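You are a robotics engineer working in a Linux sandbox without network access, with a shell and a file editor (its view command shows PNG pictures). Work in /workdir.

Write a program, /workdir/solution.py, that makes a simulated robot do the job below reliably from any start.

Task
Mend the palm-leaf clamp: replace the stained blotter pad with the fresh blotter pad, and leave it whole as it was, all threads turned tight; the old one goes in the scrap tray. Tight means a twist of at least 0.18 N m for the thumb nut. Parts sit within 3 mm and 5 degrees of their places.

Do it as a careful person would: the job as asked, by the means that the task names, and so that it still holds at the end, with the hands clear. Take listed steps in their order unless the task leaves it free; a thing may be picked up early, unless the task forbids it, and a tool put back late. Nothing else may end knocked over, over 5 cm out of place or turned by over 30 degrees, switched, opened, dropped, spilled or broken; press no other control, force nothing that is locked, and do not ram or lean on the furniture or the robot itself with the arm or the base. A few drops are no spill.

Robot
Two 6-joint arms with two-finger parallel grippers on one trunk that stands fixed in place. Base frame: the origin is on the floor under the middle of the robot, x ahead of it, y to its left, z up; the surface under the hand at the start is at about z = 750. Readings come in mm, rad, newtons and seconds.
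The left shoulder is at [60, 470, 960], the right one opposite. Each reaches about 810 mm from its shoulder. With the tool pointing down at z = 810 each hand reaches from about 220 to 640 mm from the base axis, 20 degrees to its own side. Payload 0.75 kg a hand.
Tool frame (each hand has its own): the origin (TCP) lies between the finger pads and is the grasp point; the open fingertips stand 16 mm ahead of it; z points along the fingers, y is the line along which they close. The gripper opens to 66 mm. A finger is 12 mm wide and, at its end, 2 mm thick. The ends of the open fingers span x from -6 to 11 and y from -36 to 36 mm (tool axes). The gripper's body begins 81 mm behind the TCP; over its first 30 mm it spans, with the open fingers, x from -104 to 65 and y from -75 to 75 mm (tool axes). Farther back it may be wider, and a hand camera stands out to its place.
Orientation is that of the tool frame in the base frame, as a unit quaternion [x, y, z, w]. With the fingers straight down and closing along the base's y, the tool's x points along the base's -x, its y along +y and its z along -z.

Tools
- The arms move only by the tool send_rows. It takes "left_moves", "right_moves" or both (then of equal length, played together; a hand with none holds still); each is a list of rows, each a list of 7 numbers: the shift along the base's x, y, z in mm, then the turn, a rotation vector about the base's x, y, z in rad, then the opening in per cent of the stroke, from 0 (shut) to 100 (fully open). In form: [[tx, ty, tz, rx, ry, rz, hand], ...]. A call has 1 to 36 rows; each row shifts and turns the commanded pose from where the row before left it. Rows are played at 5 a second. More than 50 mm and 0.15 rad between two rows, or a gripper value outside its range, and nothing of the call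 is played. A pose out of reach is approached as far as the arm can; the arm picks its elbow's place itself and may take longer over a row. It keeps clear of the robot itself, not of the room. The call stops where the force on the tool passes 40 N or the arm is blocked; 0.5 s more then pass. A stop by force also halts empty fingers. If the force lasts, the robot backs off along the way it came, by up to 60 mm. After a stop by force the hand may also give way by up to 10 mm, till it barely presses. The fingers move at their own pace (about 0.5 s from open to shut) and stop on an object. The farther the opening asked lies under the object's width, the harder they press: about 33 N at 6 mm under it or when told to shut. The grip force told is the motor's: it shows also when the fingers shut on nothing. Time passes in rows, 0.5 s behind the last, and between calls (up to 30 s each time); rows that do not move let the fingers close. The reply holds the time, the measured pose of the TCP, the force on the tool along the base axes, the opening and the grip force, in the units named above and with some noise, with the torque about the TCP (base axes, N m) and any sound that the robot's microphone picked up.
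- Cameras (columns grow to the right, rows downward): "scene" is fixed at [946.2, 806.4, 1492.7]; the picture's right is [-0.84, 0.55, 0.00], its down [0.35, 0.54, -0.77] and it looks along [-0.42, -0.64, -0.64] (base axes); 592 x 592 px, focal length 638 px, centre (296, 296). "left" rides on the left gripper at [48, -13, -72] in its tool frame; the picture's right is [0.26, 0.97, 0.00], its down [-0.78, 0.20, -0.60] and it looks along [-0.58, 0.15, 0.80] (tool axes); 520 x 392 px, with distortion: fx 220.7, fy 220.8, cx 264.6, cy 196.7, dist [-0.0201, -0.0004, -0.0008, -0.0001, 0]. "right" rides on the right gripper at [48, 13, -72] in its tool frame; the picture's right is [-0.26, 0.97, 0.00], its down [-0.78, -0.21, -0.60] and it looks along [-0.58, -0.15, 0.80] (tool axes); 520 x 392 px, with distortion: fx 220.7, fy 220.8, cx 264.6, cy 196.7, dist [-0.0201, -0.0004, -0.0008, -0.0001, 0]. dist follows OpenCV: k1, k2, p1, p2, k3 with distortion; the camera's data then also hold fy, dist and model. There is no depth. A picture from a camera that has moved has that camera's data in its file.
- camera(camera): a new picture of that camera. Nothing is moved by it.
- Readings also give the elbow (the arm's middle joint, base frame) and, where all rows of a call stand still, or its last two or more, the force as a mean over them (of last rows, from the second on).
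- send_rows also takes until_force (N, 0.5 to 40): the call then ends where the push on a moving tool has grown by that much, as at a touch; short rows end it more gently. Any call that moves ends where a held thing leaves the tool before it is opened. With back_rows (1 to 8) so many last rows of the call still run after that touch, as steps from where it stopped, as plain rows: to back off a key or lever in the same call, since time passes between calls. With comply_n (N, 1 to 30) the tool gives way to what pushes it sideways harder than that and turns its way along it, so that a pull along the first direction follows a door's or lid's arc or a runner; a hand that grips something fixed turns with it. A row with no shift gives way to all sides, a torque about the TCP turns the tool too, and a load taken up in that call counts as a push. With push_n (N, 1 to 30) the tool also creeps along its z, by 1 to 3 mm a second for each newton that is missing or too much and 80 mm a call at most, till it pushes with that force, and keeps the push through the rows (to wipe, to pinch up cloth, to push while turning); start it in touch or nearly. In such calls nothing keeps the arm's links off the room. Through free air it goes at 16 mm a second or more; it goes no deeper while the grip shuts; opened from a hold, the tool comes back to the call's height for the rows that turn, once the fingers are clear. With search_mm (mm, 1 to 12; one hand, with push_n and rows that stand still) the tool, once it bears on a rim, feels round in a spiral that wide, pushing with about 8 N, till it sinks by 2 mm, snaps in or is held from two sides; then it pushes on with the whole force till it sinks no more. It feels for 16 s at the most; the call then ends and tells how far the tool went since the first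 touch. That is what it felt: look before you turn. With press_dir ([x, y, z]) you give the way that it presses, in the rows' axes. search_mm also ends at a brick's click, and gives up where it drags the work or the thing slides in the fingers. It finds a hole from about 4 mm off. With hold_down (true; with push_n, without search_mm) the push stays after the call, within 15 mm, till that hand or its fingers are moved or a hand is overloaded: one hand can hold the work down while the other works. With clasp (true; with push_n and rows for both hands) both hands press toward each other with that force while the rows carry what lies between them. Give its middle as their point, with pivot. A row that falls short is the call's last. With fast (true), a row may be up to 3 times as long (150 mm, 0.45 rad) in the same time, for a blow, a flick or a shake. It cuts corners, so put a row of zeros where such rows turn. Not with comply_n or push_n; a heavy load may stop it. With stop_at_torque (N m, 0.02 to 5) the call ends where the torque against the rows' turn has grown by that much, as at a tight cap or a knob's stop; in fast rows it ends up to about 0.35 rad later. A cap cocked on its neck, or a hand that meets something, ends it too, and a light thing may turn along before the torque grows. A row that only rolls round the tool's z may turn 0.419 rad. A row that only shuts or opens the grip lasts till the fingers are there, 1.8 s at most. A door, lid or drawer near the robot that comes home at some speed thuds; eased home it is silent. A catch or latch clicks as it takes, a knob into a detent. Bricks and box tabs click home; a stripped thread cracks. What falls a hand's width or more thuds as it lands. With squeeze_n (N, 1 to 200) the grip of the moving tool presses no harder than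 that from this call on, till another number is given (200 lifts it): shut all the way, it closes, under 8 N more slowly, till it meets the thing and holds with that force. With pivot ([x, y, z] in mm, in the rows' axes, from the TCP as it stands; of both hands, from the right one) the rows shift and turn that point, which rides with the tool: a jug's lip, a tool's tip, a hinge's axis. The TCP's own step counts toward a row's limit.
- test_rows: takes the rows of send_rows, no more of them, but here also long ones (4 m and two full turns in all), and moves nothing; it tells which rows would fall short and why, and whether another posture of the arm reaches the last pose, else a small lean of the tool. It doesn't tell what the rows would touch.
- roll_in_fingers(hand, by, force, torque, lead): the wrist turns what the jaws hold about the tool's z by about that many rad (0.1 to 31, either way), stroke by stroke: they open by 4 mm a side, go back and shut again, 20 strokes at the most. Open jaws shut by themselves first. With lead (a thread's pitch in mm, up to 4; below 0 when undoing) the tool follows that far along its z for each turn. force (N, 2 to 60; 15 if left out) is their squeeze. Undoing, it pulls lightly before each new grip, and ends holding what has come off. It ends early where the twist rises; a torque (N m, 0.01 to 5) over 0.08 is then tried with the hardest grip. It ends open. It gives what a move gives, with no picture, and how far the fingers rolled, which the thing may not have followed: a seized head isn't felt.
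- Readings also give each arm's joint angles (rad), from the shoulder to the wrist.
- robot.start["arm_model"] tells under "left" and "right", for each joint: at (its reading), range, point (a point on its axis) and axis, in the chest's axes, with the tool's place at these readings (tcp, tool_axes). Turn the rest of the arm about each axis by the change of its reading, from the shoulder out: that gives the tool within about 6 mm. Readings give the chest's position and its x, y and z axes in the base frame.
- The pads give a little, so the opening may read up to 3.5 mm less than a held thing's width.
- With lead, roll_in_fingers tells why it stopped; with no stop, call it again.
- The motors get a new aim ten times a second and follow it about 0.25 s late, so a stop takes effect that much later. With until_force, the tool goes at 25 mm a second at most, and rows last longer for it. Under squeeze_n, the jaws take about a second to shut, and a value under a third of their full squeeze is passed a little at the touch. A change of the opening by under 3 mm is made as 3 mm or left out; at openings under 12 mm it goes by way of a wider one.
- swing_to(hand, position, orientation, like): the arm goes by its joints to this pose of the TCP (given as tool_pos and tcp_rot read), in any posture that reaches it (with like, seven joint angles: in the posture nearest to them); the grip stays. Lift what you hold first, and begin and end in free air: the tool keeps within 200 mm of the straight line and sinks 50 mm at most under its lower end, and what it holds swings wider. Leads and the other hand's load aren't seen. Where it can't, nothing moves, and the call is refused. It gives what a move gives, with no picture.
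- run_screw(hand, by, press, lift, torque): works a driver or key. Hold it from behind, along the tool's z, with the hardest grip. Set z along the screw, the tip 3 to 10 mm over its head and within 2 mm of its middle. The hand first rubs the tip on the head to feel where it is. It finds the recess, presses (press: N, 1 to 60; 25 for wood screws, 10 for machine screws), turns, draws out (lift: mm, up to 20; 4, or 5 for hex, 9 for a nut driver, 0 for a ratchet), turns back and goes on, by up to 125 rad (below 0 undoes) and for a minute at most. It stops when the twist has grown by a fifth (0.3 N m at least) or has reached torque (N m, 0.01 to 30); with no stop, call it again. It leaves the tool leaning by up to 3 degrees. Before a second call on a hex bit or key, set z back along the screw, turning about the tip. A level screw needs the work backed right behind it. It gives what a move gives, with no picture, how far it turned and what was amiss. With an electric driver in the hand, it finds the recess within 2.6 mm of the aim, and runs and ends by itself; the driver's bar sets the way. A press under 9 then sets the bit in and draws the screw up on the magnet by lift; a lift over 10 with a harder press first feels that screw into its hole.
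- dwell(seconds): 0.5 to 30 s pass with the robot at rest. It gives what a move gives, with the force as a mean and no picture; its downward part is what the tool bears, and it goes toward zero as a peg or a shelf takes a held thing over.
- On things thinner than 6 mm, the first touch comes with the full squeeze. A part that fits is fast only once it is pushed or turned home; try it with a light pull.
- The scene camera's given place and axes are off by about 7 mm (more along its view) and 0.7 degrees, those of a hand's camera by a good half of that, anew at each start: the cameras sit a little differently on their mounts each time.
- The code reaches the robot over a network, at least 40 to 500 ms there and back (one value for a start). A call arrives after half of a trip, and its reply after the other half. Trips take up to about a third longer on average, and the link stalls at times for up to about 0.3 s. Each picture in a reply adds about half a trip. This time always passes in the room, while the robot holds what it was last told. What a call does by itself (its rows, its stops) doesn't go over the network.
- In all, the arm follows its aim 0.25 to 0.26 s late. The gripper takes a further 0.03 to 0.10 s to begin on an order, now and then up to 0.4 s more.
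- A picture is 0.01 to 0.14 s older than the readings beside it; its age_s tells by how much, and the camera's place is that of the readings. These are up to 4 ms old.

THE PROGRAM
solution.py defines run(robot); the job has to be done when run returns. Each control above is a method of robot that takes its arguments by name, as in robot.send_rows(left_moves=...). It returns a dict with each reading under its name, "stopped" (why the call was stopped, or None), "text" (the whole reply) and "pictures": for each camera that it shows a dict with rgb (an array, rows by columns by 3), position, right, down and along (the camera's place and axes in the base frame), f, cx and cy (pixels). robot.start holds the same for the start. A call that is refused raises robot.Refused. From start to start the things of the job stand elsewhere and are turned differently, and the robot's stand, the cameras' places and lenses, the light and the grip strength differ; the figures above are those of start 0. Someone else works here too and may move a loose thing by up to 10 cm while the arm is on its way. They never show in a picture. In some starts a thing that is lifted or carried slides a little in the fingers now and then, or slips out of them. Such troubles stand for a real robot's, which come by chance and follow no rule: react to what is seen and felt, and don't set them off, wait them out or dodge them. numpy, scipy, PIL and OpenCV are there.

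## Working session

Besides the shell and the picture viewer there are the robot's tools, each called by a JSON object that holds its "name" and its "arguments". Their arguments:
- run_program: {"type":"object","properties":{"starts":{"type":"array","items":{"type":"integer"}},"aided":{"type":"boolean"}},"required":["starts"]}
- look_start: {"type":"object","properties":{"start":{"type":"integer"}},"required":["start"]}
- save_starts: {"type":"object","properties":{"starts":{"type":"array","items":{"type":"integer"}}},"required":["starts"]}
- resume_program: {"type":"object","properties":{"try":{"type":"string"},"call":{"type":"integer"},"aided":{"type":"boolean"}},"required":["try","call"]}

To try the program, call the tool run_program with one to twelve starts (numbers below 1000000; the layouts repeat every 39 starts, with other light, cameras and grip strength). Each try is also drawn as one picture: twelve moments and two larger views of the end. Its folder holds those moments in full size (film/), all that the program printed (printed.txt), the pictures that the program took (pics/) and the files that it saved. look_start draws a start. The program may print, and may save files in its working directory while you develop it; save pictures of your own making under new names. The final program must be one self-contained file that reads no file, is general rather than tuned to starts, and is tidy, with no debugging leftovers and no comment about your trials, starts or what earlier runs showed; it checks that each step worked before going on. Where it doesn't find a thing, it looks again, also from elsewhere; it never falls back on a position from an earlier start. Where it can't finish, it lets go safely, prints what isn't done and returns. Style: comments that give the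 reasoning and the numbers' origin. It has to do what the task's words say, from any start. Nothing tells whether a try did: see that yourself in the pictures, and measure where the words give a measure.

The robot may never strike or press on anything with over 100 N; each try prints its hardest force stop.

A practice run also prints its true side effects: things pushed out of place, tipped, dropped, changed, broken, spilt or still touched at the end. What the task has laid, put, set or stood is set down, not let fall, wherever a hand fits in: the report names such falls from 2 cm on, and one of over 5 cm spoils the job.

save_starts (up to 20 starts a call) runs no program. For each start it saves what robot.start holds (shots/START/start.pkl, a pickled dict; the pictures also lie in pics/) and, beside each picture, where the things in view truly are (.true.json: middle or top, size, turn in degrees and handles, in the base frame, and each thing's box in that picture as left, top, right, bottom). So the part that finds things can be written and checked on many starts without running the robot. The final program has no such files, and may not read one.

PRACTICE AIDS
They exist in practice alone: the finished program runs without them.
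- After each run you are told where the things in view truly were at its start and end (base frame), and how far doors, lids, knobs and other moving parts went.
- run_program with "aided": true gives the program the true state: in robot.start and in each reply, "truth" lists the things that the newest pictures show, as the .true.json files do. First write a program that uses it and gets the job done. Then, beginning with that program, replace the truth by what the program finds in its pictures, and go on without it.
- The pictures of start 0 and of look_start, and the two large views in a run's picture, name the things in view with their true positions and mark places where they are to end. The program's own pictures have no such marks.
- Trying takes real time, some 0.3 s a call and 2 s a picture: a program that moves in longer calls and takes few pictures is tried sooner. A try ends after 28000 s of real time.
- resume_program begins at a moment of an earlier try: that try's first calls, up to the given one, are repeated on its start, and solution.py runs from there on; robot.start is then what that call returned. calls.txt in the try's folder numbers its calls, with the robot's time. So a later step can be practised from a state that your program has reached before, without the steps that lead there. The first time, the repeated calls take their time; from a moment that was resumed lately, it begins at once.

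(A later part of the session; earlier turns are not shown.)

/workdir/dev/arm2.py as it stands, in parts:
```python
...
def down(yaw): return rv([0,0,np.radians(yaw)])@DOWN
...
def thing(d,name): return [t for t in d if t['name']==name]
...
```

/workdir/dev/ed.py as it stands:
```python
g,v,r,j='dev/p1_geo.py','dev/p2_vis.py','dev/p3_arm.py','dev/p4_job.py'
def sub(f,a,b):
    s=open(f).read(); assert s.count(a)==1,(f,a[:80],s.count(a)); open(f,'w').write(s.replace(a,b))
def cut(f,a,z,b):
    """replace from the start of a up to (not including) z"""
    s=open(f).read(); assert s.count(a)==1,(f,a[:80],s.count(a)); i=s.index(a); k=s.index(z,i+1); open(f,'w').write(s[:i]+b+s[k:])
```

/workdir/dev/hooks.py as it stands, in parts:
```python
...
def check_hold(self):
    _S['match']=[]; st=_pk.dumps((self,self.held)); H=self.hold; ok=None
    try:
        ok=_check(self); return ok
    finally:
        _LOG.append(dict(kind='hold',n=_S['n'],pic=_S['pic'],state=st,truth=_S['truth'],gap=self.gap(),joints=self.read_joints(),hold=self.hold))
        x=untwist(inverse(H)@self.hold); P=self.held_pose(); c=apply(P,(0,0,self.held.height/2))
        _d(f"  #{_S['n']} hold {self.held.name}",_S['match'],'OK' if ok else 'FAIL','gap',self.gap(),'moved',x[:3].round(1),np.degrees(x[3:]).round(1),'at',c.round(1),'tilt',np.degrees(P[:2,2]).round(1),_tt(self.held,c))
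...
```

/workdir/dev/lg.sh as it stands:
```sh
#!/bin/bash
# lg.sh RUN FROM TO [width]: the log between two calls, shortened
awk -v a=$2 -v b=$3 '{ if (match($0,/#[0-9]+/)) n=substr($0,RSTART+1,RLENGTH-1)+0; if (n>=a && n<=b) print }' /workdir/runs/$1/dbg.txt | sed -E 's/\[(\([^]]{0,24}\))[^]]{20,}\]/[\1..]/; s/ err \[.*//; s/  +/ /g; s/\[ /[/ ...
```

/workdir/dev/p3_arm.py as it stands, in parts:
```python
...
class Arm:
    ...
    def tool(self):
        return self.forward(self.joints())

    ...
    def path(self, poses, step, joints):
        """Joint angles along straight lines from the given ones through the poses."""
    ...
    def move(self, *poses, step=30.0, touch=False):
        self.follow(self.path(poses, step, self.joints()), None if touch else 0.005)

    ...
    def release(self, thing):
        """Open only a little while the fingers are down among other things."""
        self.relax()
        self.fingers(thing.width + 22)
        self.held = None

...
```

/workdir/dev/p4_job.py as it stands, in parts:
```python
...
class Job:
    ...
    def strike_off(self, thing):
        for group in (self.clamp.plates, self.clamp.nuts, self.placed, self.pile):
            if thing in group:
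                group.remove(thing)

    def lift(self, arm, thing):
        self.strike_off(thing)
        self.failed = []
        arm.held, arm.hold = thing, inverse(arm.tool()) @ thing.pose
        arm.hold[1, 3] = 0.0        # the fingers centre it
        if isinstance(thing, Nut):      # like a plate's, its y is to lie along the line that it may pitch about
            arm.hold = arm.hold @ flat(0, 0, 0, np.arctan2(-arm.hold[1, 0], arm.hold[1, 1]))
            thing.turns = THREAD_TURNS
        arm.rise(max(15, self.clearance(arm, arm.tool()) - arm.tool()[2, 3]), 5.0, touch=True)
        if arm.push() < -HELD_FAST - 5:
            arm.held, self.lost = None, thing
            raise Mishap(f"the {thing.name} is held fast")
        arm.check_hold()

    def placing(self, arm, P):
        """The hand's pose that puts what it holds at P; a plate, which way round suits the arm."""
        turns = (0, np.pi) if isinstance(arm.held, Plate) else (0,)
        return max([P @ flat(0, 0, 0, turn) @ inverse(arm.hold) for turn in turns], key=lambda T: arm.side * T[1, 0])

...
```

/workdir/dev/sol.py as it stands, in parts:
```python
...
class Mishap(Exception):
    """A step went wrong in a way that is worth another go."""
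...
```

```bash
cd /workdir && dev/lg.sh 050_start5073 680 830 200
```

```text
 #680 see l left nut [(0.97, 0)] OK [459.9 179.5 838.4] 91.4 true [459.0, 181.0, 845.0] -113.0 0
 #681 grip left nut gap 25.1 force 26.4 moved [-0.1 -0.5 0.2]
 #682 sweep [0.1 0.4 1.5] [-0. -0.1 0.2] F [-0.8, -0.2, -0.4] Mz 0.05 gap 25.1
 #683 sweep [0.3 0.1 1.3] [-0.1 -0.1 0.4] F [4.3, -2.2, 0.0] Mz 0.04 gap 25.1
 #685 sweep [0.3 0.3 1. ] [-0.1 -0.3 -0.6] F [4.3, -2.5, -0.3] Mz -0.03 gap 49.1
 #686 see l left nut [(1.0, 0)] OK [460. 179.5 837.6] 91.4 true [459.0, 181.0, 845.0] 67.0 0
 #687 grip left nut gap 25.1 force 29.0 moved [-0.2 -0.2 -0. ]
 #688 sweep [-0. -0.1 1.7] [-0. -0.1 0.8] F [0.8, 0.2, -0.3] Mz 0.14 gap 25.1
 #689 sweep [-0.1 -0.2 1.6] [-0.2 -0.2 1.2] F [0.1, -0.7, -0.3] Mz 0.18 gap 25.1
 #690 sweep [-0.1 -0.2 1.5] [-0.2 -0.1 1.7] F [3.3, -2.2, 0.7] Mz 0.26 gap 25.1
 #691 sweep [-0.2 -0.1 1.5] [-0.1 -0.1 1.8] F [3.6, -2.9, 0.6] Mz 0.26 gap 25.1
 #692 sweep [-0.2 -0.1 1.5] [-0.2 -0.1 1.8] F [4.7, -3.1, 0.8] Mz 0.31 gap 25.1
 #693 sweep [-0.2 -0.1 1.5] [-0.1 -0.1 2.2] F [3.7, -3.0, 2.8] Mz 0.34 gap 25.1
 #696 see l left nut [(1.0, 0)] OK [459.1 179.8 837.9] 91.4 true [459.0, 181.0, 845.0] -49.0 0
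 #697 move l [460. 180. 906.] miss [-0.3 0.6 -1.6] [0.2 0.1 0. ] F [2.0, -0.3, -5.1] r 514
=== #698 t=1249.3 STEP screw the right nut tight
#698 t=1249.3 start_thread ['left', 'right nut']
#698 t=1249.3 sight_posts ['left']
 #699 move l [461. 49. 900.] miss [1.4 0.3 1.8] [-0.3 -0.1 -0.3] F [1.3, -1.1, 4.0] r 588
 #700 see l clamp [(0.95, 0)] OK [458.3 113.7 750. ] 91.0 true [460.0, 116.0, 797.0] -90.0 0
 posts [0.7 -0.4 0. ] [458.7 114.4] 90.97
 #701 move l [459. 49. 870.] miss [0.5 1.8 -1. ] [0.1 0.1 -0.2] F [3.7, -4.6, 3.0] r 580
 #702 see l clamp [(0.99, 0)] OK [458.5 113.9 750. ] 91.1 true [460.0, 116.0, 797.0] -90.0 0
 posts [0.8 -0.6 0. ] [459.1 114.7] 91.08
#702 t=1257.3 take_nut ['left', 'right nut']
 #703 move l [285. 92. 824.] miss [-0.6 -1.1 0.9] [0.1 -0.2 -0. ] F [0.3, -0.9, 2.9] r 432
 #704 see l right nut [(1.0, 0)] OK [282.1 89.9 751.9] -90.2 true [283.0, 91.0, 758.0] -69.0 0
 #705 down l [282. 91. 780.] miss [0.3 -0.6 0.6] [-0.1 -0. 0.2] F [-0.2, -0.5, 0.3] r 427
 #706 see l right nut [(1.0, 0)] OK [282.6 89.9 751.5] -90.2 true [283.0, 91.0, 758.0] -69.0 0
 #707 down l [283. 91. 774.] miss [1. -0.3 0.9] [-0.1 0.1 -0.2] F [-0.3, -0.4, 1.0] r 427
 #708 see l right nut [(1.0, 0)] OK [282.7 89.8 751.3] -90.2 true [283.0, 91.0, 758.0] -69.0 0
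 #709 grip right nut gap 25.1 force 27.1 moved [0.2 0.3 -0.1]
 #710 move* l [284. 91. 804.] miss [0.1 -0.1 -1.4] [0.2 -0. -0.5] F [1.0, -1.7, -7.0] r 430
 #711 hold right nut [(1.0, 0)] OK gap 25.1 moved [-0.5 0. -0.5] [0. 0.1 0. ] at [283.9 90.1 787.2] tilt [-0.1 -0.2] true [283.0, 91.0, 787.0] -69.0 0
 #712 move l [459. 50. 885.] miss [0.1 1.7 -0.2] [0. -0.1 -0.2] F [1.2, -1.5, 2.4] r 583
 #713 hold right nut [(1.0, 0)] OK gap 25.1 moved [0.5 0.1 -0.8] [0.1 0.3 -0. ] at [460.6 51.5 868.6] tilt [0.2 -0.1] true [460.0, 52.0, 867.0] 20.0 1
 #714 down l [459. 50. 873.] miss [-1.2 0.9 -2.2] [0.3 -0.1 -0.3] F [4.5, -4.4, 1.3] r 580
 #715 down l [459. 50. 873.] miss [-0.1 0.4 -1.9] [0.3 0.2 -0.2] F [7.0, -7.7, 0.8] r 580
 #716 down l [459. 50. 873.] miss [-0.2 -0.4 1.8] [0. 0.1 -0.1] F [1.2, -1.0, -0.1] r 580
 #717 down l [459. 50. 873.] miss [-0.8 -0.5 -0.9] [-0.2 0.1 -0.2] F [1.1, -0.4, 1.4] r 580
 #718 down l [459. 50. 873.] miss [0.7 0.4 -5.1] [0.4 0.4 0.1] F [10.0, -10.6, 0.9] r 580
 #719 down* l [459. 50. 864.] miss [1.5 -1.2 4.6] [-0.2 -0.4 0.2] F [5.8, -6.1, 7.5] r 578
 #720 sweep [-1.2 -1.3 4.6] [-0.3 -0.5 0. ] F [-11.0, 10.3, 0.1] Mz -0.01 gap 25.1
 #721 move* l [459. 49. 870.] miss [-0.3 0.6 0.4] [0.2 0.2 -0. ] F [2.4, -2.5, -0.6] r 577
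 #722 move* l [459. 49. 871.] miss [-0.1 0.4 -0.1] [0.2 0.2 0. ] F [0.7, -0.2, -3.1] r 577
 #723 move* l [460. 49. 872.] miss [-0. 0.1 -0.6] [0.2 0.2 0. ] F [10.8, -11.1, -1.7] r 577
 #724 move* l [460. 49. 873.] miss [0.4 0.1 0.1] [0.2 0.2 0. ] F [-3.6, 3.2, -5.0] r 577
 pull True [1.2 -0.8 4.1] grip 27.2
 #725 move l [459. 50. 885.] miss [0.7 0.1 3. ] [-0.2 -0. 0.1] F [2.3, -1.8, 2.9] r 583
 #726 hold right nut [(1.0, 0)] OK gap 25.1 moved [-0.7 -0. -0.1] [-0.2 0.1 0. ] at [460.6 49.9 871.7] tilt [0.4 0.3] true [460.0, 51.0, 870.0] 20.0 1
 #727 down l [460. 50. 873.] miss [0.2 1. 1.2] [0. -0.1 -0.1] F [-1.2, 0.3, 0.7] r 580
 #728 down l [460. 50. 873.] miss [0.8 -0.6 -0.5] [0.1 -0. 0.2] F [3.0, -3.1, 0.5] r 580
 #729 down l [460. 50. 873.] miss [0.2 -0.3 0.9] [0. 0.1 0.2] F [-3.2, 4.2, -1.5] r 580
 #730 down* l [460. 50. 864.] miss [-0.4 -0.1 4.6] [-0.2 -0. 0.1] F [3.1, -2.7, 4.1] r 579
 #731 sweep [-3.2 -4.1 4.7] [-0.6 -0.1 -0.4] F [-12.6, 11.2, 0.9] Mz 0.01 gap 25.1
 #732 move* l [457. 46. 870.] miss [1.6 -0.2 3. ] [-0.2 -0.2 0. ] F [1.2, -2.0, 0.3] r 579
 pull True [1.8 -0.4 4. ] grip 26.8
 #733 move l [459. 50. 885.] miss [-0. 1.1 -0.8] [-0.1 -0.3 0.1] F [2.0, -1.1, 3.6] r 583
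 #734 hold right nut [(1.0, 0)] OK gap 25.1 moved [-0.1 0. 0.1] [-0.1 0. 0. ] at [459.8 50.9 868. ] tilt [0.2 0.3] true [459.0, 52.0, 867.0] 20.0 1
 #735 down l [460. 50. 873.] miss [0.5 0.4 0.9] [-0.2 -0.1 0.1] F [4.7, -5.0, 0.8] r 581
 #736 down* l [460. 50. 864.] miss [-0.3 -1.1 4.6] [-0.3 -0.1 -0.2] F [8.8, -9.6, 8.8] r 579
 #737 sweep [-2.4 -3.8 4.4] [-0.1 -0.1 -0. ] F [-9.3, 9.6, 1.8] Mz 0.01 gap 25.1
 #738 move* l [458. 46. 870.] miss [1.4 -1.2 5.6] [-0.2 -0.2 -0.1] F [-11.0, 12.1, -2.0] r 580
 pull True [1.6 -1.4 6.6] grip 27.3
 #739 move l [459. 50. 885.] miss [0. -1.8 1.7] [-0.1 0.1 -0.3] F [1.6, -1.3, 3.0] r 583
 #740 hold right nut [(1.0, 0)] OK gap 25.1 moved [0. -0. -0.1] [-0.1 0.2 -0. ] at [459.9 48. 870.3] tilt [0.8 0.3] true [459.0, 49.0, 869.0] 20.0 0
 #741 down l [460. 51. 873.] miss [-0.9 -0.2 -3.1] [0.2 0.3 0.1] F [4.3, -4.4, -0.3] r 580
 #742 down l [460. 51. 873.] miss [0.3 1.3 2.8] [-0.1 -0. -0.3] F [-9.9, 11.1, -2.6] r 580
 #743 down l [460. 51. 873.] miss [1.9 -0.3 2.1] [-0.1 0.1 0.2] F [-10.6, 10.6, -2.5] r 580
 #744 down l [460. 51. 873.] miss [-0.6 -1. -1.3] [-0.2 0.1 -0.2] F [-2.4, 2.1, -0.8] r 580
 #745 down l [460. 51. 873.] miss [-0.9 -0.2 -0.1] [0.1 -0. -0.2] F [6.9, -7.4, 1.1] r 580
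 #746 down* l [460. 51. 864.] miss [1.2 -1.8 4.4] [-0.4 -0.4 0. ] F [6.4, -6.7, 7.0] r 578
 #747 sweep [-1.3 -4.1 4.8] [-0.5 -0.3 0. ] F [-12.7, 11.2, 1.2] Mz 0.02 gap 25.1
 #748 move* l [459. 47. 870.] miss [0.1 0. -1. ] [0.1 0.1 -0.1] F [4.4, -3.4, -1.8] r 579
 #749 move* l [459. 47. 871.] miss [0.5 -0.3 -2. ] [-0.1 0. 0.2] F [7.4, -7.7, -2.9] r 579
 #750 move* l [459. 46. 872.] miss [0.4 1. -2.6] [0.3 0. 0.3] F [3.0, -0.9, -5.1] r 579
 #751 move* l [460. 46. 873.] miss [0.1 1. -3.2] [0.3 0.1 0.2] F [3.9, -4.0, -4.9] r 579
 #752 move* l [460. 46. 874.] miss [0.7 -0. 0. ] [-0. -0.4 -0.1] F [14.8, -14.9, -1.0] r 579
 pull True [1.7 -1.1 5. ] grip 27.1
 #753 move l [459. 50. 885.] miss [0. -0.2 1. ] [-0.2 -0.5 -0.1] F [0.7, -1.8, 2.9] r 583
 #754 hold right nut [(1.0, 0)] OK gap 25.1 moved [1.2 0.2 -1.4] [0. 0.5 -0. ] at [461.4 49.7 868.3] tilt [0.7 0.4] true [459.0, 51.0, 868.0] 20.0 2
 #755 down l [458. 49. 874.] miss [-0.6 -0.7 0.4] [0. 0.1 0.1] F [-3.1, 2.4, -0.5] r 580
 #756 down l [458. 49. 874.] miss [0.1 -0.7 -1.4] [-0.1 0.1 -0.1] F [6.0, -6.2, 1.0] r 580
 #757 down* l [458. 49. 866.] miss [0.8 -1. 3.1] [-0.3 -0.5 -0.1] F [5.4, -5.8, 3.1] r 578
 #758 sweep [-1. -2.1 3.4] [-0.3 -0.2 -0.2] F [-8.3, 6.8, 0.9] Mz 0.0 gap 25.1
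 #759 move* l [458. 48. 870.] miss [0.3 0.5 -1. ] [0.1 0.1 -0. ] F [11.2, -11.9, 2.2] r 578
 #760 move* l [459. 48. 871.] miss [0.3 1. -2. ] [0.2 0.2 -0. ] F [0.0, 0.3, -5.0] r 578
 #761 move* l [459. 48. 872.] miss [1.7 -0.3 0.3] [-0.3 -0.2 0. ] F [14.8, -14.7, -1.5] r 578
 #762 move* l [459. 48. 873.] miss [0. 1.5 -2.7] [0.1 0.1 -0.1] F [14.4, -15.6, -2.0] r 578
 #763 move* l [459. 48. 874.] miss [0.2 1.7 -1.6] [0.2 0.2 -0.1] F [-0.5, 1.5, -5.1] r 578
 #764 move* l [459. 47. 875.] miss [0.3 0.9 -0.1] [0.1 0.1 -0.1] F [2.4, -2.1, -3.6] r 578
 pull True [1.5 -0.4 5.9] grip 27.3
 #765 move l [459. 50. 885.] miss [0.5 0.8 0.4] [0. -0.5 0.1] F [1.0, -2.1, 2.2] r 583
 #766 hold right nut [(1.0, 0)] OK gap 25.1 moved [0.1 0. -0.1] [-0. 0.1 -0. ] at [462. 50.8 867.5] tilt [0.8 0.2] true [460.0, 51.0, 868.0] 20.0 2
 #767 down l [460. 49. 874.] miss [0.4 0.3 0.6] [0. -0. -0.2] F [6.9, -7.5, 1.6] r 581
 #768 down* l [460. 49. 866.] miss [0.5 -0. 3.1] [-0.1 -0.1 0.1] F [-0.2, 0.9, 6.3] r 579
 #769 sweep [-2.5 -3.5 3.2] [-0.5 -0.3 0. ] F [-11.0, 10.1, 1.1] Mz -0.01 gap 25.1
 #770 move* l [459. 47. 870.] miss [0.8 1.1 0.3] [0.2 0.2 -0. ] F [-4.9, 4.9, -1.7] r 578
 #771 move* l [459. 47. 871.] miss [0.7 0.7 -0.4] [0.2 0.2 -0.1] F [-1.7, 1.7, -4.8] r 578
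 #772 move* l [459. 47. 872.] miss [0.3 0. -3.1] [0. 0.2 0.4] F [10.3, -10.4, -2.3] r 579
 #773 move* l [459. 46. 873.] miss [-0.3 0.3 -3.7] [0.2 0.3 0.1] F [4.3, -3.8, -3.9] r 579
 #774 move* l [459. 46. 874.] miss [-1.1 1.3 -3.9] [0.4 0.4 -0. ] F [7.8, -8.2, -2.6] r 579
 #775 move* l [460. 46. 875.] miss [1.4 -0.7 -0.3] [-0. -0.4 0. ] F [11.2, -12.6, -1.5] r 579
 pull True [2.6 -2. 5.7] grip 27.5
 #776 move l [459. 50. 885.] miss [0.3 -0.6 1.4] [-0.1 -0.3 0.1] F [2.4, -1.4, 2.5] r 583
 #777 hold right nut [(1.0, 0)] OK gap 25.1 moved [-0.1 -0.1 0.1] [-0. 0. -0.] at [461.6 49.3 868.6] tilt [1. 0.3] true [460.0, 50.0, 868.0] 21.0 2
 #778 down l [458. 50. 874.] miss [0.8 1. -0.2] [0. -0.1 0.2] F [-10.4, 10.9, -2.1] r 579
 #779 down l [458. 50. 874.] miss [-0.3 -1. 0.9] [0. -0.1 -0.1] F [-2.3, 3.0, 0.1] r 579
 #780 down l [458. 50. 874.] miss [-0.6 0.2 -1.1] [-0.2 -0. 0.1] F [6.4, -7.0, 1.0] r 579
 #781 down* l [458. 50. 866.] miss [-1. -0.1 1.8] [0. 0.2 -0.1] F [1.0, -0.7, 3.3] r 577
 #782 sweep [-2.7 -2.1 1.8] [-0.3 0.2 0. ] F [-10.9, 9.2, 1.1] Mz 0.05 gap 25.1
 #783 move* l [457. 49. 868.] miss [-0.3 0.2 -0.9] [0.2 0.1 -0.4] F [-3.1, 2.0, -6.6] r 577
 #784 move* l [457. 49. 869.] miss [-0.1 0.2 -1.9] [0. 0.2 -0. ] F [11.1, -12.0, -2.7] r 577
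 #785 move* l [457. 49. 870.] miss [1.4 -1.5 3.8] [-0.2 -0.2 0. ] F [8.1, -8.4, -0.9] r 577
 pull True [2. -2.2 6.8] grip 27.0
 #786 move l [459. 50. 885.] miss [-0.3 -1.6 1.8] [-0.1 -0.1 0.2] F [-1.8, 1.8, 1.4] r 583
 #787 hold right nut [(1.0, 0)] OK gap 25.1 moved [-2.1 -0.2 1.5] [0.2 -0.4 0. ] at [458.9 48.1 870.5] tilt [0.7 0.2] true [458.0, 50.0, 868.0] 20.0 1
 #788 down l [461. 49. 873.] miss [-0.5 -0.2 -2.8] [0. 0.3 0.2] F [-0.4, 1.7, -0.4] r 582
 #789 down l [461. 49. 873.] miss [0.6 0.5 0. ] [0.1 0.1 0.1] F [-9.8, 9.5, -2.5] r 582
 #790 down* l [461. 49. 864.] miss [1.6 -0.5 4.3] [-0.3 -0. 0. ] F [3.2, -2.8, 5.4] r 580
 #791 sweep [-1.9 -1.9 4.6] [-0.3 -0.2 -0. ] F [-10.4, 9.4, 0.3] Mz 0.0 gap 25.1
 #792 move* l [459. 46. 870.] miss [-0.2 0.2 -1. ] [0.1 0.1 -0.2] F [11.1, -10.9, 0.3] r 580
 #793 move* l [459. 46. 871.] miss [-0.6 0.5 -1.2] [0.3 0.1 -0.2] F [0.8, -0.9, -5.5] r 580
 #794 move* l [459. 46. 872.] miss [0.4 -0.7 1.8] [-0.2 -0.2 0.1] F [15.1, -15.4, -2.0] r 580
 pull True [1. -1.3 4.8] grip 27.1
 #795 move l [459. 50. 885.] miss [-0.8 0.3 -0.1] [-0.1 -0. -0.1] F [2.5, -2.9, 2.1] r 583
 #796 hold right nut [(1.0, 0)] OK gap 25.1 moved [-0.1 -0. 0.2] [0.1 -0. 0. ] at [458.2 50. 868.8] tilt [0.8 0.1] true [458.0, 51.0, 867.0] 20.0 1
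 #797 down l [462. 50. 872.] miss [-0.7 0.8 -0.4] [0.3 -0. -0. ] F [7.2, -7.3, 0.4] r 581
 #798 down l [462. 50. 872.] miss [0.5 -1.6 1.7] [-0.3 -0. -0.2] F [-9.4, 11.3, -1.9] r 581
 #799 down l [462. 50. 872.] miss [-0.1 0.8 0.4] [0. -0. -0.1] F [-3.6, 3.2, -1.7] r 581
 #800 down* l [462. 50. 864.] miss [0.7 -0.9 4.8] [-0.3 -0.3 -0.2] F [9.4, -10.7, 7.7] r 580
 #801 sweep [-2.4 -2.2 4.8] [-0.6 -0.3 -0.1] F [-9.1, 8.2, 0.3] Mz 0.0 gap 25.1
 #802 move* l [459. 47. 870.] miss [-0.2 1.2 -1. ] [0.2 0.3 0.1] F [5.8, -5.6, -1.1] r 578
 #803 move* l [459. 47. 871.] miss [0.1 0.9 -1.7] [0.2 0.2 0.1] F [1.0, -1.6, -4.0] r 578
 #804 move* l [459. 47. 872.] miss [0.5 0.4 -1.6] [0.1 -0.1 0.1] F [0.6, -0.3, -4.5] r 578
 #805 move* l [460. 47. 873.] miss [0.9 0.3 -0.4] [-0. -0.1 0.1] F [11.0, -11.1, -3.3] r 578
 pull True [1.7 -0.6 3.6] grip 26.6
 #806 move* l [460. 47. 887.] miss [1.2 -1.5 1.3] [-0.2 -0.1 -0.1] F [-1.2, 2.0, -5.2] r 581
!!! #806 Trying again: the right nut doesn't take its thread.
 #808 move* l [462. 45. 919.] miss [0.4 -0.6 2. ] [-0.2 -0.1 -0.1] F [2.8, -2.8, 0.1] r 590
#808 t=1484.4 set_down ['left']
 #809 move l [285. 90. 801.] miss [-1.4 0.9 -3.2] [0.1 0.3 0. ] F [2.2, -3.9, 0.9] r 428
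 #810 hold right nut [(1.0, 0)] OK gap 25.1 moved [-0.5 -0.1 0.8] [0.2 -0.3 0. ] at [283.4 91.4 782.6] tilt [0.1 0.2] true [283.0, 92.0, 781.0] -69.0 1
 #811 down l [285. 89. 786.] miss [0.5 0.1 1.3] [-0.1 -0.1 0.4] F [-1.9, 3.0, -1.3] r 429
 #812 down* l [285. 89. 772.] miss [-0.4 -1. 3. ] [-0.1 0.1 -0.3] F [-3.3, 3.7, 4.2] r 428
 #815 move l [285. 88. 820.] miss [0.6 -1.2 0.9] [-0.2 -0. -0.3] F [0.7, -1.5, -5.7] r 433
 #817 see l right nut [(1.0, 0)] OK [284.3 89.3 752.1] -90.3 true [285.0, 90.0, 758.0] -69.0 0
#817 t=1500.2 start_thread ['left', 'right nut']
#817 t=1500.2 sight_posts ['left']
 #818 move l [460. 50. 900.] miss [0.5 1. 0.5] [-0.1 -0.4 -0.2] F [-11.8, 12.3, -1.7] r 588
 #819 see l clamp [(0.93, 0)] OK [456.2 113.8 750. ] 89.5 true [457.0, 116.0, 797.0] -91.0 0
 posts [0.5 -0.4 0. ] [456.6 114.3] 89.46
 #820 move l [455. 49. 870.] miss [-0.2 -1.3 1. ] [-0.2 0.2 -0.2] F [1.5, -0.6, 4.5] r 579
 #821 see l clamp [(0.96, 0)] OK [456.1 113.9 750. ] 89.6 true [457.0, 116.0, 797.0] -91.0 0
 posts [0.9 -0.4 0. ] [456.5 114.8] 89.56
 #822 move l [455. 50. 870.] miss [0.5 -0.2 -2.3] [0.4 0.3 -0. ] F [-0.4, 0.3, 2.5] r 578
 #823 see l clamp [(0.97, 0)] OK [456.4 114.3 750. ] 89.6 true [457.0, 116.0, 797.0] -91.0 0
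 posts [0.4 -0.5 0. ] [456.9 114.7] 89.56
#823 t=1510.7 take_nut ['left', 'right nut']
 #824 move l [284. 90. 825.] miss [-0.8 2.5 -1.3] [-0.1 0.1 0. ] F [0.7, -1.2, 2.9] r 435
 #825 see l right nut [(0.0, 0)] FAIL [284.3 89.3 752.1] -90.3 true [218.0, 67.0, 758.0] -60.0 0
 #826 see l right nut [(0.04, 10), (0.0, 0)] FAIL [284.3 89.3 752.1] -90.3 true [218.0, 67.0, 758.0] -60.0 0
!!! #826 Trying again: the right nut isn't where it was.
 #829 move l [283. 93. 883.] miss [1.3 0.5 0.5] [0.3 -0.1 -0. ] F [0.4, 0.4, -6.1] r 445
#829 t=1521.5 find_again ['right nut']
 #830 see l right nut askew [(0.97, 0), (0.95, 16)] OK [217.3 64.7 750.9] -90.3 true [218.0, 67.0, 758.0] -60.0 0
 TRUTH
#830 t=1521.5 stand_up ['right nut']
#830 t=1521.5 take_nut ['left', 'right nut']
```

```bash
cd /workdir && python - <<'E'
import sys
sys.path.insert(0,'dev')
from ed import *
sub(j,'''    def lift(self, arm, thing):
        self.strike_off(thing)
''','''    def lift(self, arm, thing):
        """A loose plate may have been moved since the last look, and would then stick out where it isn't
        expected to.  So one that isn't made out in the fingers goes straight back down."""
        before, loose_plate = arm.tool(), isinstance(thing, Plate) and thing in self.placed
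        self.strike_off(thing)
''')
sub(j,'''            raise Mishap(f"the {thing.name} is held fast")
        arm.check_hold()
''','''            raise Mishap(f"the {thing.name} is held fast")
        if not arm.check_hold() and loose_plate:
            arm.move(before, step=5.0, touch=True)
            arm.release(thing)
            self.lost = thing
            raise Mishap(f"the {thing.name} isn't made out in the fingers")
''')
E
cat dev/res.sh; ls runs/050_start5108 | head -50; cat dev/hooks.py | head -150
```

```text
#!/bin/bash
# res.sh RUN N [extra.py]: solution.py that goes on from checkpoint ck_N.pkl of that run
cd /workdir
python - <<P > /tmp/ck.py
import glob,zlib,base64
f=sorted(glob.glob('/workdir/runs/$1*/ck_$2.pkl'))[0]
print('_CK='+repr(base64.b64encode(zlib.compress(open(f,'rb').read())).decode()))
P
[ -n "$3" ] && cat $3 >> /tmp/ck.py
dev/build.sh /tmp/ck.py
calls.txt
ck_0.pkl
ck_118.pkl
ck_266.pkl
ck_282.pkl
ck_298.pkl
ck_317.pkl
ck_355.pkl
ck_37.pkl
ck_415.pkl
ck_446.pkl
ck_481.pkl
ck_496.pkl
ck_509.pkl
ck_571.pkl
ck_688.pkl
ck_854.pkl
dbg.txt
film
film.png
lag.pkl
log.pkl
map.png
pics
printed.txt
solution.py

# ======== DEV HOOKS
import pickle as _pk, copy as _cp, time as _tm, os as _os, traceback as _tb
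np.set_printoptions(precision=2,suppress=True,linewidth=250)
_LOG=[]; _LAG=[]; _S=dict(truth=None,n=0,match=[],job=None,pic=None,f=None,extra=0)
_bp=print
def _d(*a):
    if _S['f'] is None: _S['f']=open('dbg.txt','w')
    _bp(*a,file=_S['f'],flush=True)
def print(*a):
    _d('!!!',f"#{_S['n']}",*a); _bp(f"#{_S['n']}",*[str(x).replace('Trying again: ','').replace('arm was stopped (stopped in row','row')[:85] for x in a])
_NAMES={'clamp':'clamp bed','stained pad':'stained blotter pad','fresh pad':'fresh blotter pad','top pad':'blotter pad','pale bundle':'pale leaf bundle','board':'clamp board','scrap tray':'scrap tray','left nut':'thumb nut','right nut':'thumb nut'}
class _Rob:
    def __init__(s,r): s.r=r; s.start=r.start; s.Refused=r.Refused
    def __getattr__(s,n):
        def f(**k):
            d=getattr(s.r,n)(**k); _S['n']+=1
            if n=='camera':
                _S['truth']=d.get('truth'); p=dict(d['pictures'][k['camera']]); p['rgb']=cv2.imencode('.png',p['rgb'])[1]; _S['pic']=p
            else: _S['t']=d.get('t')
            if d.get('stopped'): _d('   STOP',_S['n'],d['stopped'][:90])
            for l in d.get('text','').split('\n'):
                if 'sound' in l or 'heard' in l or 'short' in l or 'reach' in l: _d('   SOUND',_S['n'],l[:200])
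            return d
        return f
def _true(thing,near=None):
    c=[t for t in _S['truth'] or [] if t['name']==_NAMES.get(thing.name) and 'centre' in t]
    if not c: return None
    if near is not None: c.sort(key=lambda t:np.linalg.norm(np.array(t['centre'])-near))
    return c[0]
def _tt(thing,near):
    t=_true(thing,near); return '' if t is None else f"true {t['centre']} {t['yaw']} {t['tilt']}"
_match=match
def match(view,thing,place,x,prior,expected=None):
    r=_match(view,thing,place,x,prior,expected); _S['match'].append((round(float(r[2]),2),int(r[0]@prior@r[0]))); return r
_locate=Arm.locate
def locate(self,thing,radius=15.,turn=.12,still=False,view=None,around=None):
    view=view or self.view(); _S['match']=[]; st=_pk.dumps((self,thing)); t0=_tm.process_time()
    ok=_locate(self,thing,radius,turn,still,view,around)
    _LOG.append(dict(kind='locate',n=_S['n'],pic=_S['pic'],state=st,args=(radius,turn,still),around=around,ok=ok,truth=_S['truth'],gap=view.gap,joints=view.joints,pose=thing.pose))
    P=thing.pose
    _d(f"  #{_S['n']} see {self.name[0]} {thing.name}",'still' if still else '','askew' if thing.askew else '',sorted(_S['match'])[::-1][:2],'OK' if ok else 'FAIL',
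      *([] if P is None else [P[:3,3].round(1),round(np.degrees(yaw_of(P)),1)]),_tt(thing,None if P is None else P[:3,3]),'err',np.degrees(self.error).round(2),f'{_tm.process_time()-t0:.1f}s')
    return ok
Arm.locate=locate
_check=Arm.check_hold
def check_hold(self):
    _S['match']=[]; st=_pk.dumps((self,self.held)); H=self.hold; ok=None
    try:
        ok=_check(self); return ok
    finally:
        _LOG.append(dict(kind='hold',n=_S['n'],pic=_S['pic'],state=st,truth=_S['truth'],gap=self.gap(),joints=self.read_joints(),hold=self.hold))
        x=untwist(inverse(H)@self.hold); P=self.held_pose(); c=apply(P,(0,0,self.held.height/2))
        _d(f"  #{_S['n']} hold {self.held.name}",_S['match'],'OK' if ok else 'FAIL','gap',self.gap(),'moved',x[:3].round(1),np.degrees(x[3:]).round(1),'at',c.round(1),'tilt',np.degrees(P[:2,2]).round(1),_tt(self.held,c))
Arm.check_hold=check_hold
_fo=Arm.follow
def follow(self,path,noise=None,settle=False):
    j0=self.read_joints(); num=self.lag.numbers.copy(); d0=self.drag.copy()
    try: _fo(self,path,noise,settle)
    finally:
        _LAG.append(dict(n=_S['n'],arm=self.name,start=j0,path=np.array(path)-self.error,end=self.read_joints(),cmd=self.read_joints(self.command),noise=noise,settle=settle,drag=self.drag.copy(),drag0=d0,F=self.reply[self.name+'_ft_force'],
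            num=num,lever=self.lever(path[-1]),held=self.held and self.held.name,adrift=self.adrift))
        T=self.forward(path[-1]); R=self.tool()
        _d(f"     #{_S['n']} {'down' if settle else 'move'}{'' if noise else '*'}",self.name[0],T[:3,3].round(0),'miss',(R[:3,3]-T[:3,3]).round(1),np.degrees(rotvec(R[:3,:3]@T[:3,:3].T)).round(1),'F',self.reply[self.name+'_ft_force'],'r',int(self.stretch(T)))
Arm.follow=follow
_sw=Arm.sweep
def sweep(self,poses):
    _sw(self,poses); T=self.tool()
    _d(f"     #{_S['n']} sweep",(T[:3,3]-poses[-1][:3,3]).round(1),np.degrees(rotvec(T[:3,:3]@poses[-1][:3,:3].T)).round(1),'F',self.reply[self.name+'_ft_force'],'Mz',self.reply[self.name+'_moment'][2],'gap',self.gap())
Arm.sweep=sweep
_gr=Arm.grip
def grip(self,thing):
    b=self.tool()[:3,3]
    try: _gr(self,thing)
    finally: _d(f"     #{_S['n']} grip",thing.name,'gap',self.gap(),'force',self.reply[self.name+'_grip_force'],'moved',(self.tool()[:3,3]-b).round(1))
Arm.grip=grip
def _gs(self):
    d=dict(self.__dict__); d.pop('robot',None); d['reply']={k:v for k,v in d['reply'].items() if k not in('pictures','truth','text','arm_model')}; return d
Arm.__getstate__=_gs
Job.__getstate__=lambda s:{k:v for k,v in s.__dict__.items() if k not in('robot','mishaps')}
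def _wrap(name):
    f=getattr(Job,name)
    def g(self,*a,**k):
        _d(f"#{_S['n']} t={_S.get('t')} {name}",[getattr(x,'name','') for x in a if hasattr(x,'name')])
        if name=='recover': _pk.dump((self,_S['n'],True),open(f"ck_{_S['n']}.pkl",'wb'))
        r=f(self,*a,**k)
        if name=='survey': cv2.imwrite('map.png',cv2.resize((255*self.blocked).astype('u1'),None,fx=4,fy=4,interpolation=0))
        if name=='find_again': _d('   TRUTH',[(t['name'],t['centre'],t.get('yaw'),t.get('tilt')) for t in _S['truth'] or [] if 'centre' in t])
        return r
    g.__name__=name; setattr(Job,name,g)
for _n in 'pull_clear look_round stand_up survey search calibrate take_plate set_down sight_posts put_on_posts unscrew start_thread tighten take_nut recover find_again empty_hands give_up'.split():
    if hasattr(Job,_n): _wrap(_n)
_att=Job.attempt
def attempt(self,step,*things):
    _d(f"=== #{_S['n']} t={_S.get('t')} STEP",self.steps[0][0]); _pk.dump((self,_S['n'],False),open(f"ck_{_S['n']}.pkl",'wb')); _att(self,step,*things)
Job.attempt=attempt
_co=Job.comes_off
def comes_off(self,arm,*a):
    b=arm.tool()[:3,3]; r=_co(self,arm,*a); _d('     pull',r,(arm.tool()[:3,3]-b).round(1),'grip',arm.reply[arm.name+'_grip_force']); return r
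Job.comes_off=comes_off
_op=on_posts
def on_posts(view,camera,clamp):
    P=_op(view,camera,clamp); _d('     posts',(untwist(inverse(clamp.pose)@P)[[0,1,5]]*[1,1,57.3]).round(2),P[:2,3].round(1),round(np.degrees(yaw_of(P)),2)); return P
_CK=None
def _run(robot,orig=run):
    if _CK is None: return orig(robot)
    import base64,zlib
    job,_S['n'],rec=_pk.loads(zlib.decompress(base64.b64decode(_CK)))
    job.robot=robot; job.mishaps=(Mishap,robot.Refused,ValueError,cv2.error); job.__dict__.setdefault('failed',[])
    for a in job.arms: a.robot=robot
    _patch(job)
    if rec:
        step,*things=job.steps[0][1:]; first=[1]
        def again(*things):
            if first: first.pop(); raise Mishap('resumed')
            return step(*things)
        name=job.steps[0][0]; _att(job,again,*things) if _S.get('safe',0) else None
        if not _S.get('safe',0):
            try: _att(job,again,*things)
            except Failure as f: print('FAILURE',f); return job.give_up()
        job.steps.pop(0)
    job.work()
def _patch(job): pass
def run(robot):
    import sys,types
    m=types.ModuleType('sol'); m.__dict__.update(globals()); sys.modules['sol']=m
    for c in (Arm,Thing,Tray,Plate,Nut,Clamp,Job,View,Lag): c.__module__='sol'
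    try: _run(_Rob(robot))
    except Exception:
        _d(_tb.format_exc()); _bp(_tb.format_exc()[-500:])
    finally: _pk.dump(_LOG,open('log.pkl','wb')); _pk.dump(_LAG,open('lag.pkl','wb')); _d('END',_S.get('t'),_tm.process_time()); _bp('END',_S.get('t'))
Job.look_over=Job.finish
```

```bash
cd /workdir && dev/res.sh 050_start5108 481 && echo built
```

```text
built
```

{"name": "resume_program", "arguments": {"try": "050_start5108", "call": 481, "aided": true}}

```text
start 5108: the program ran to its end; ended at 1390 s after 332 calls; force stops 0; side effects: none; picture: runs/051_start5108/film.png
truly, at the start (base frame, mm): blotter pad middle [460.0, 65.0, 770.0], turned -90.0 degrees; dark leaf bundle middle [460.0, 65.0, 781.0], turned -90.0 degrees; fresh blotter pad middle [566.0, -186.0, 755.0], turned 78.0 degrees; pale leaf bundle middle [460.0, 65.0, 804.0], turned -90.0 degrees; blotter pad middle [460.0, 65.0, 816.0], turned -90.0 degrees; clamp board middle [460.0, 65.0, 829.0], turned -90.0 degrees; thumb nut middle [460.0, 130.0, 845.0], turned -90.0 degrees; thumb nut middle [460.0, 0.0, 845.0], turned -90.0 degrees; stained blotter pad middle [460.0, 65.0, 793.0], turned -90.0 degrees; scrap top [430.0, -275.0, 754.0], turned -90.0 degrees; scrap tray middle [430.0, -275.0, 761.0], turned -90.0 degrees; leaflet middle [474.0, 445.0, 883.0], turned -97.0 degrees; clamp bed middle [460.0, 65.0, 797.0], turned -90.0 degrees
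truly, at the end (base frame, mm): blotter pad middle [458.0, 65.0, 770.0], turned -90.0 degrees; dark leaf bundle middle [458.0, 65.0, 781.0], turned -90.0 degrees; fresh blotter pad middle [458.0, 65.0, 793.0], turned 90.0 degrees; pale leaf bundle middle [458.0, 65.0, 804.0], turned -90.0 degrees; blotter pad middle [458.0, 65.0, 816.0], turned -90.0 degrees; clamp board middle [459.0, 66.0, 829.0], turned -91.0 degrees; thumb nut middle [459.0, 130.0, 845.0], turned -61.0 degrees; thumb nut middle [459.0, 0.0, 845.0], turned -115.0 degrees; stained blotter pad middle [431.0, -278.0, 759.0], turned -90.0 degrees; scrap top [430.0, -275.0, 754.0], turned -90.0 degrees; leaflet middle [474.0, 445.0, 883.0], turned -97.0 degrees; scrap tray middle [430.0, -275.0, 761.0], turned -90.0 degrees; clamp bed middle [459.0, 65.0, 797.0], turned -90.0 degrees
#497 the board isn't made out in the fingers.
END 1389.7
```

```bash
cd /workdir && dev/lg.sh 051_start5108 486 545 200
```

```text
 #486 move l [291. 287. 832.] miss [-0.8 -1. 0.7] [-0.1 -0.2 -0.3] F [1.8, 1.1, 4.3] r 303
 #487 see l board [(1.0, 1)] OK [291.4 265.4 750. ] 90.0 true [293.0, 270.0, 758.0] -90.0 0
 #488 down l [291. 285. 787.] miss [1.1 0.5 0.3] [-0. 0.1 -0. ] F [1.1, -1.0, -0.5] r 297
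 #489 down l [291. 285. 787.] miss [0.1 -1. -1. ] [-0.1 -0.1 0.1] F [3.6, -2.2, -0.5] r 297
 #490 see l board [(1.0, 1)] OK [291.3 265.2 750. ] 89.9 true [293.0, 270.0, 758.0] -90.0 0
 #491 down l [291. 285. 773.] miss [-0.4 -0.9 -0.8] [-0.1 -0. -0.2] F [1.9, -1.2, -0.3] r 296
 #492 grip board gap 53.7 force 33.1 moved [0.1 -0. 0. ]
 #493 move* l [291. 284. 821.] miss [-0.5 -0.3 0.9] [0.1 -0.1 0.1] F [0.8, 0.0, -7.5] r 302
 #494 hold board [(0.51, 1), (0.58, 4)..] FAIL gap 53.7 moved [0. 0. 0.] [0. 0. 0.] at [290.5 264.9 807.4] tilt [-0.1 -0.1] true [291.0, 363.0, 807.0] -90.0 0
 #495 move* l [291. 284. 772.] miss [-0.5 -0.1 0.2] [-0.1 -0.2 0.2] F [1.2, 0.3, 8.8] r 296
!!! #497 Trying again: the board isn't made out in the fingers.
 #500 move l [291. 284. 832.] miss [1.1 -0.6 2. ] [-0. -0.3 -0.3] F [0.3, -0.7, -6.8] r 303
#500 t=862.8 find_again ['board']
 #501 see l board askew [(1.0, 9), (1.0, 9)] OK [289.3 358.5 750.2] 90.6 true [291.0, 363.0, 758.0] -89.0 0
 TRUTH
#501 t=862.8 take_plate ['left', 'board']
 #502 move l [290. 308. 832.] miss [0.7 -1.1 0. ] [0.1 0.1 0. ] F [-0.3, -0.4, 4.9] r 290
 #503 see l board askew [(1.0, 0)] OK [289.2 358.4 749.8] 90.6 true [291.0, 363.0, 758.0] -89.0 0
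 #504 down l [290. 308. 787.] miss [0.4 -0.1 0. ] [0. -0.2 0.1] F [0.3, 0.4, -0.8] r 282
 #505 see l board askew [(0.99, 0)] OK [289.5 358.1 749.3] 90.6 true [291.0, 363.0, 758.0] -89.0 0
 #506 down l [290. 308. 772.] miss [-0.3 -0.1 -0.4] [-0. 0. 0.3] F [1.9, -0.7, -1.4] r 281
 #507 grip board gap 53.4 force 32.8 moved [0. -0. -0.]
 #508 move* l [290. 308. 804.] miss [1. -0.6 0.6] [-0.1 0.1 -0.1] F [1.1, -0.1, -7.8] r 284
 #509 hold board [(1.0, 0)] OK gap 53.4 moved [0.3 -0.4 -0.1] [-0.1 0.1 -0.4] at [290.7 357.8 789.4] tilt [-0.1 0.2] true [291.0, 362.0, 790.0] -90.0 0
#509 t=880.6 set_down ['left']
 #510 move l [340. -35. 800.] miss [2.5 2.3 -0.1] [0.2 0.2 0.1] F [0.8, -1.3, 1.8] r 579
 #511 hold board [(0.99, 0)] OK gap 53.4 moved [0.1 -0.1 -0.2] [0. 0.2 -0.2] at [342.5 17.5 784.9] tilt [0.2 0. ] true [345.0, 21.0, 783.0] -90.0 0
 #512 down l [340. -36. 785.] miss [-1.2 2.1 -4.8] [0.6 0.2 -0.2] F [-5.5, 8.5, -1.9] r 579
 #513 down l [340. -36. 785.] miss [0.6 -0.8 4.9] [-0.2 -0.1 0.1] F [-7.1, 14.1, 0.7] r 579
 #514 down l [340. -36. 785.] miss [1. -0.2 0.9] [0.1 -0.1 0.3] F [-6.3, 12.2, -0.8] r 579
 #515 down* l [340. -36. 771.] miss [0.6 -0.5 3.4] [-0.4 -0.1 -0. ] F [-4.6, 7.7, 2.0] r 579
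 #518 move l [341. -36. 820.] miss [-0.4 1.5 -3.3] [0.1 0.2 -0.1] F [1.7, -3.8, -4.2] r 581
 #519 see l board [(1.0, 1)] OK [339.8 14.5 750. ] 90.2 true [344.0, 18.0, 758.0] -90.0 0
#519 t=901.9 sight_posts ['left']
 #520 move l [456. 83. 901.] miss [-1.2 1.6 -2.3] [-0.1 -0.1 0.1] F [13.2, -13.0, -0.1] r 571
 #521 see l clamp [(0.96, 0)] OK [456. 62.9 750. ] 89.9 true [459.0, 66.0, 797.0] -90.0 0
 posts [0.5 0.2 -0.18] [455.8 63.4] 89.77
 #522 move l [456. 83. 871.] miss [1. -0.7 2.1] [-0.2 -0.4 -0.2] F [-0.7, -1.0, 3.5] r 564
 #523 see l clamp [(0.96, 0)] OK [456. 62.3 750. ] 89.9 true [459.0, 66.0, 797.0] -90.0 0
 posts [0.6 0.1 0.09] [455.9 62.9] 90.0
#523 t=907.2 take_plate ['left', 'board']
 #524 move l [340. 34. 832.] miss [-1.3 0.3 0.7] [-0.3 -0.2 -0.1] F [0.8, -0.3, 3.1] r 522
 #525 see l board [(1.0, 0)] OK [340.2 14. 750. ] 90.2 true [344.0, 18.0, 758.0] -90.0 0
 #526 down l [340. 34. 787.] miss [1.4 -0.1 -0.4] [-0. -0.1 0.1] F [-0.4, 1.3, 0.1] r 518
 #527 down l [340. 34. 787.] miss [-0.7 -0.3 0.7] [0.1 -0. -0.1] F [-1.0, 2.3, -0.3] r 518
 #528 see l board [(0.99, 0)] OK [340.3 14.2 750. ] 90.2 true [344.0, 18.0, 758.0] -90.0 0
 #529 down l [340. 34. 773.] miss [-1.5 0.6 -0.5] [0.1 0.3 -0. ] F [-2.2, 2.3, -0.1] r 518
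 #530 grip board gap 53.4 force 33.2 moved [0.2 0.1 0.1]
 #531 move* l [339. 35. 821.] miss [-0.7 1.3 -5. ] [0.7 0.6 0.1] F [1.6, -1.4, -6.9] r 521
 #532 hold board [(0.93, 0)] OK gap 53.4 moved [-0.1 -0.3 0.2] [-0.1 0.2 0.5] at [338.4 15.5 801.6] tilt [0.5 -0.5] true [341.0, 19.0, 802.0] -89.0 1
#532 t=924.4 put_on_posts ['left', 'board']
 #533 move l [456. 84. 885.] miss [-0.8 0.7 -1.3] [0.3 0.2 -0.1] F [-4.0, 2.9, -0.1] r 568
 #534 hold board [(0.95, 0)] OK gap 53.4 moved [0.3 0.1 -0.1] [-0. 0.1 -0. ] at [454.9 64. 869.5] tilt [0.2 -0.3] true [457.0, 66.0, 870.0] -90.0 1
 #535 down l [456. 83. 871.] miss [-1. -0.1 -1.6] [0. 0.3 -0. ] F [-1.2, 1.0, -0.6] r 565
 #536 down l [456. 83. 871.] miss [0.6 -0.8 -1.3] [-0.2 0. 0. ] F [5.7, -6.1, 0.2] r 565
 #537 down l [456. 83. 871.] miss [0.6 0.8 -1. ] [0.2 0.1 -0.1] F [-3.2, 3.3, -1.8] r 565
 #538 down l [456. 83. 871.] miss [-0.7 -0.9 0.1] [-0. -0.2 -0.1] F [-0.8, 1.1, -0.8] r 565
 #539 down l [456. 83. 871.] miss [-1.1 0.4 -0. ] [0.1 0. 0. ] F [-8.5, 8.5, -3.0] r 565
 #540 down* l [456. 83. 860.] miss [0.1 -0.6 0.7] [-0.2 -0.2 0.1] F [1.4, -0.1, -0.7] r 563
 #541 hold board [(0.97, 0)] OK gap 53.4 moved [-0.3 -0. -0.1] [-0.2 -0. -0. ] at [456. 61.9 845.6] tilt [-0.4 0.2] true [459.0, 65.0, 846.0] -90.0 0
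 #542 move* l [456. 84. 847.] miss [0.4 -1.5 7.9] [-0.6 -0.6 0.1] F [3.3, -3.6, 13.1] r 562
 #543 hold board [(0.94, 0)] OK gap 53.4 moved [0.2 0. -0.1] [0.2 -0.4 -0. ] at [456.4 61.3 840.8] tilt [-0.4 0.2] true [459.0, 64.0, 842.0] -90.0 0
 #544 move* l [456. 84. 843.] miss [0.5 -1.5 12.6] [-0.8 -0.8 0.1] F [-0.4, 0.0, 19.0] r 559
 #545 hold board [(1.0, 0)] OK gap 53.4 moved [0.1 0. -0.1] [-0. -0.6 -0. ] at [456.5 61.2 840.8] tilt [-0.8 0.2] true [459.0, 64.0, 842.0] -90.0 1
```

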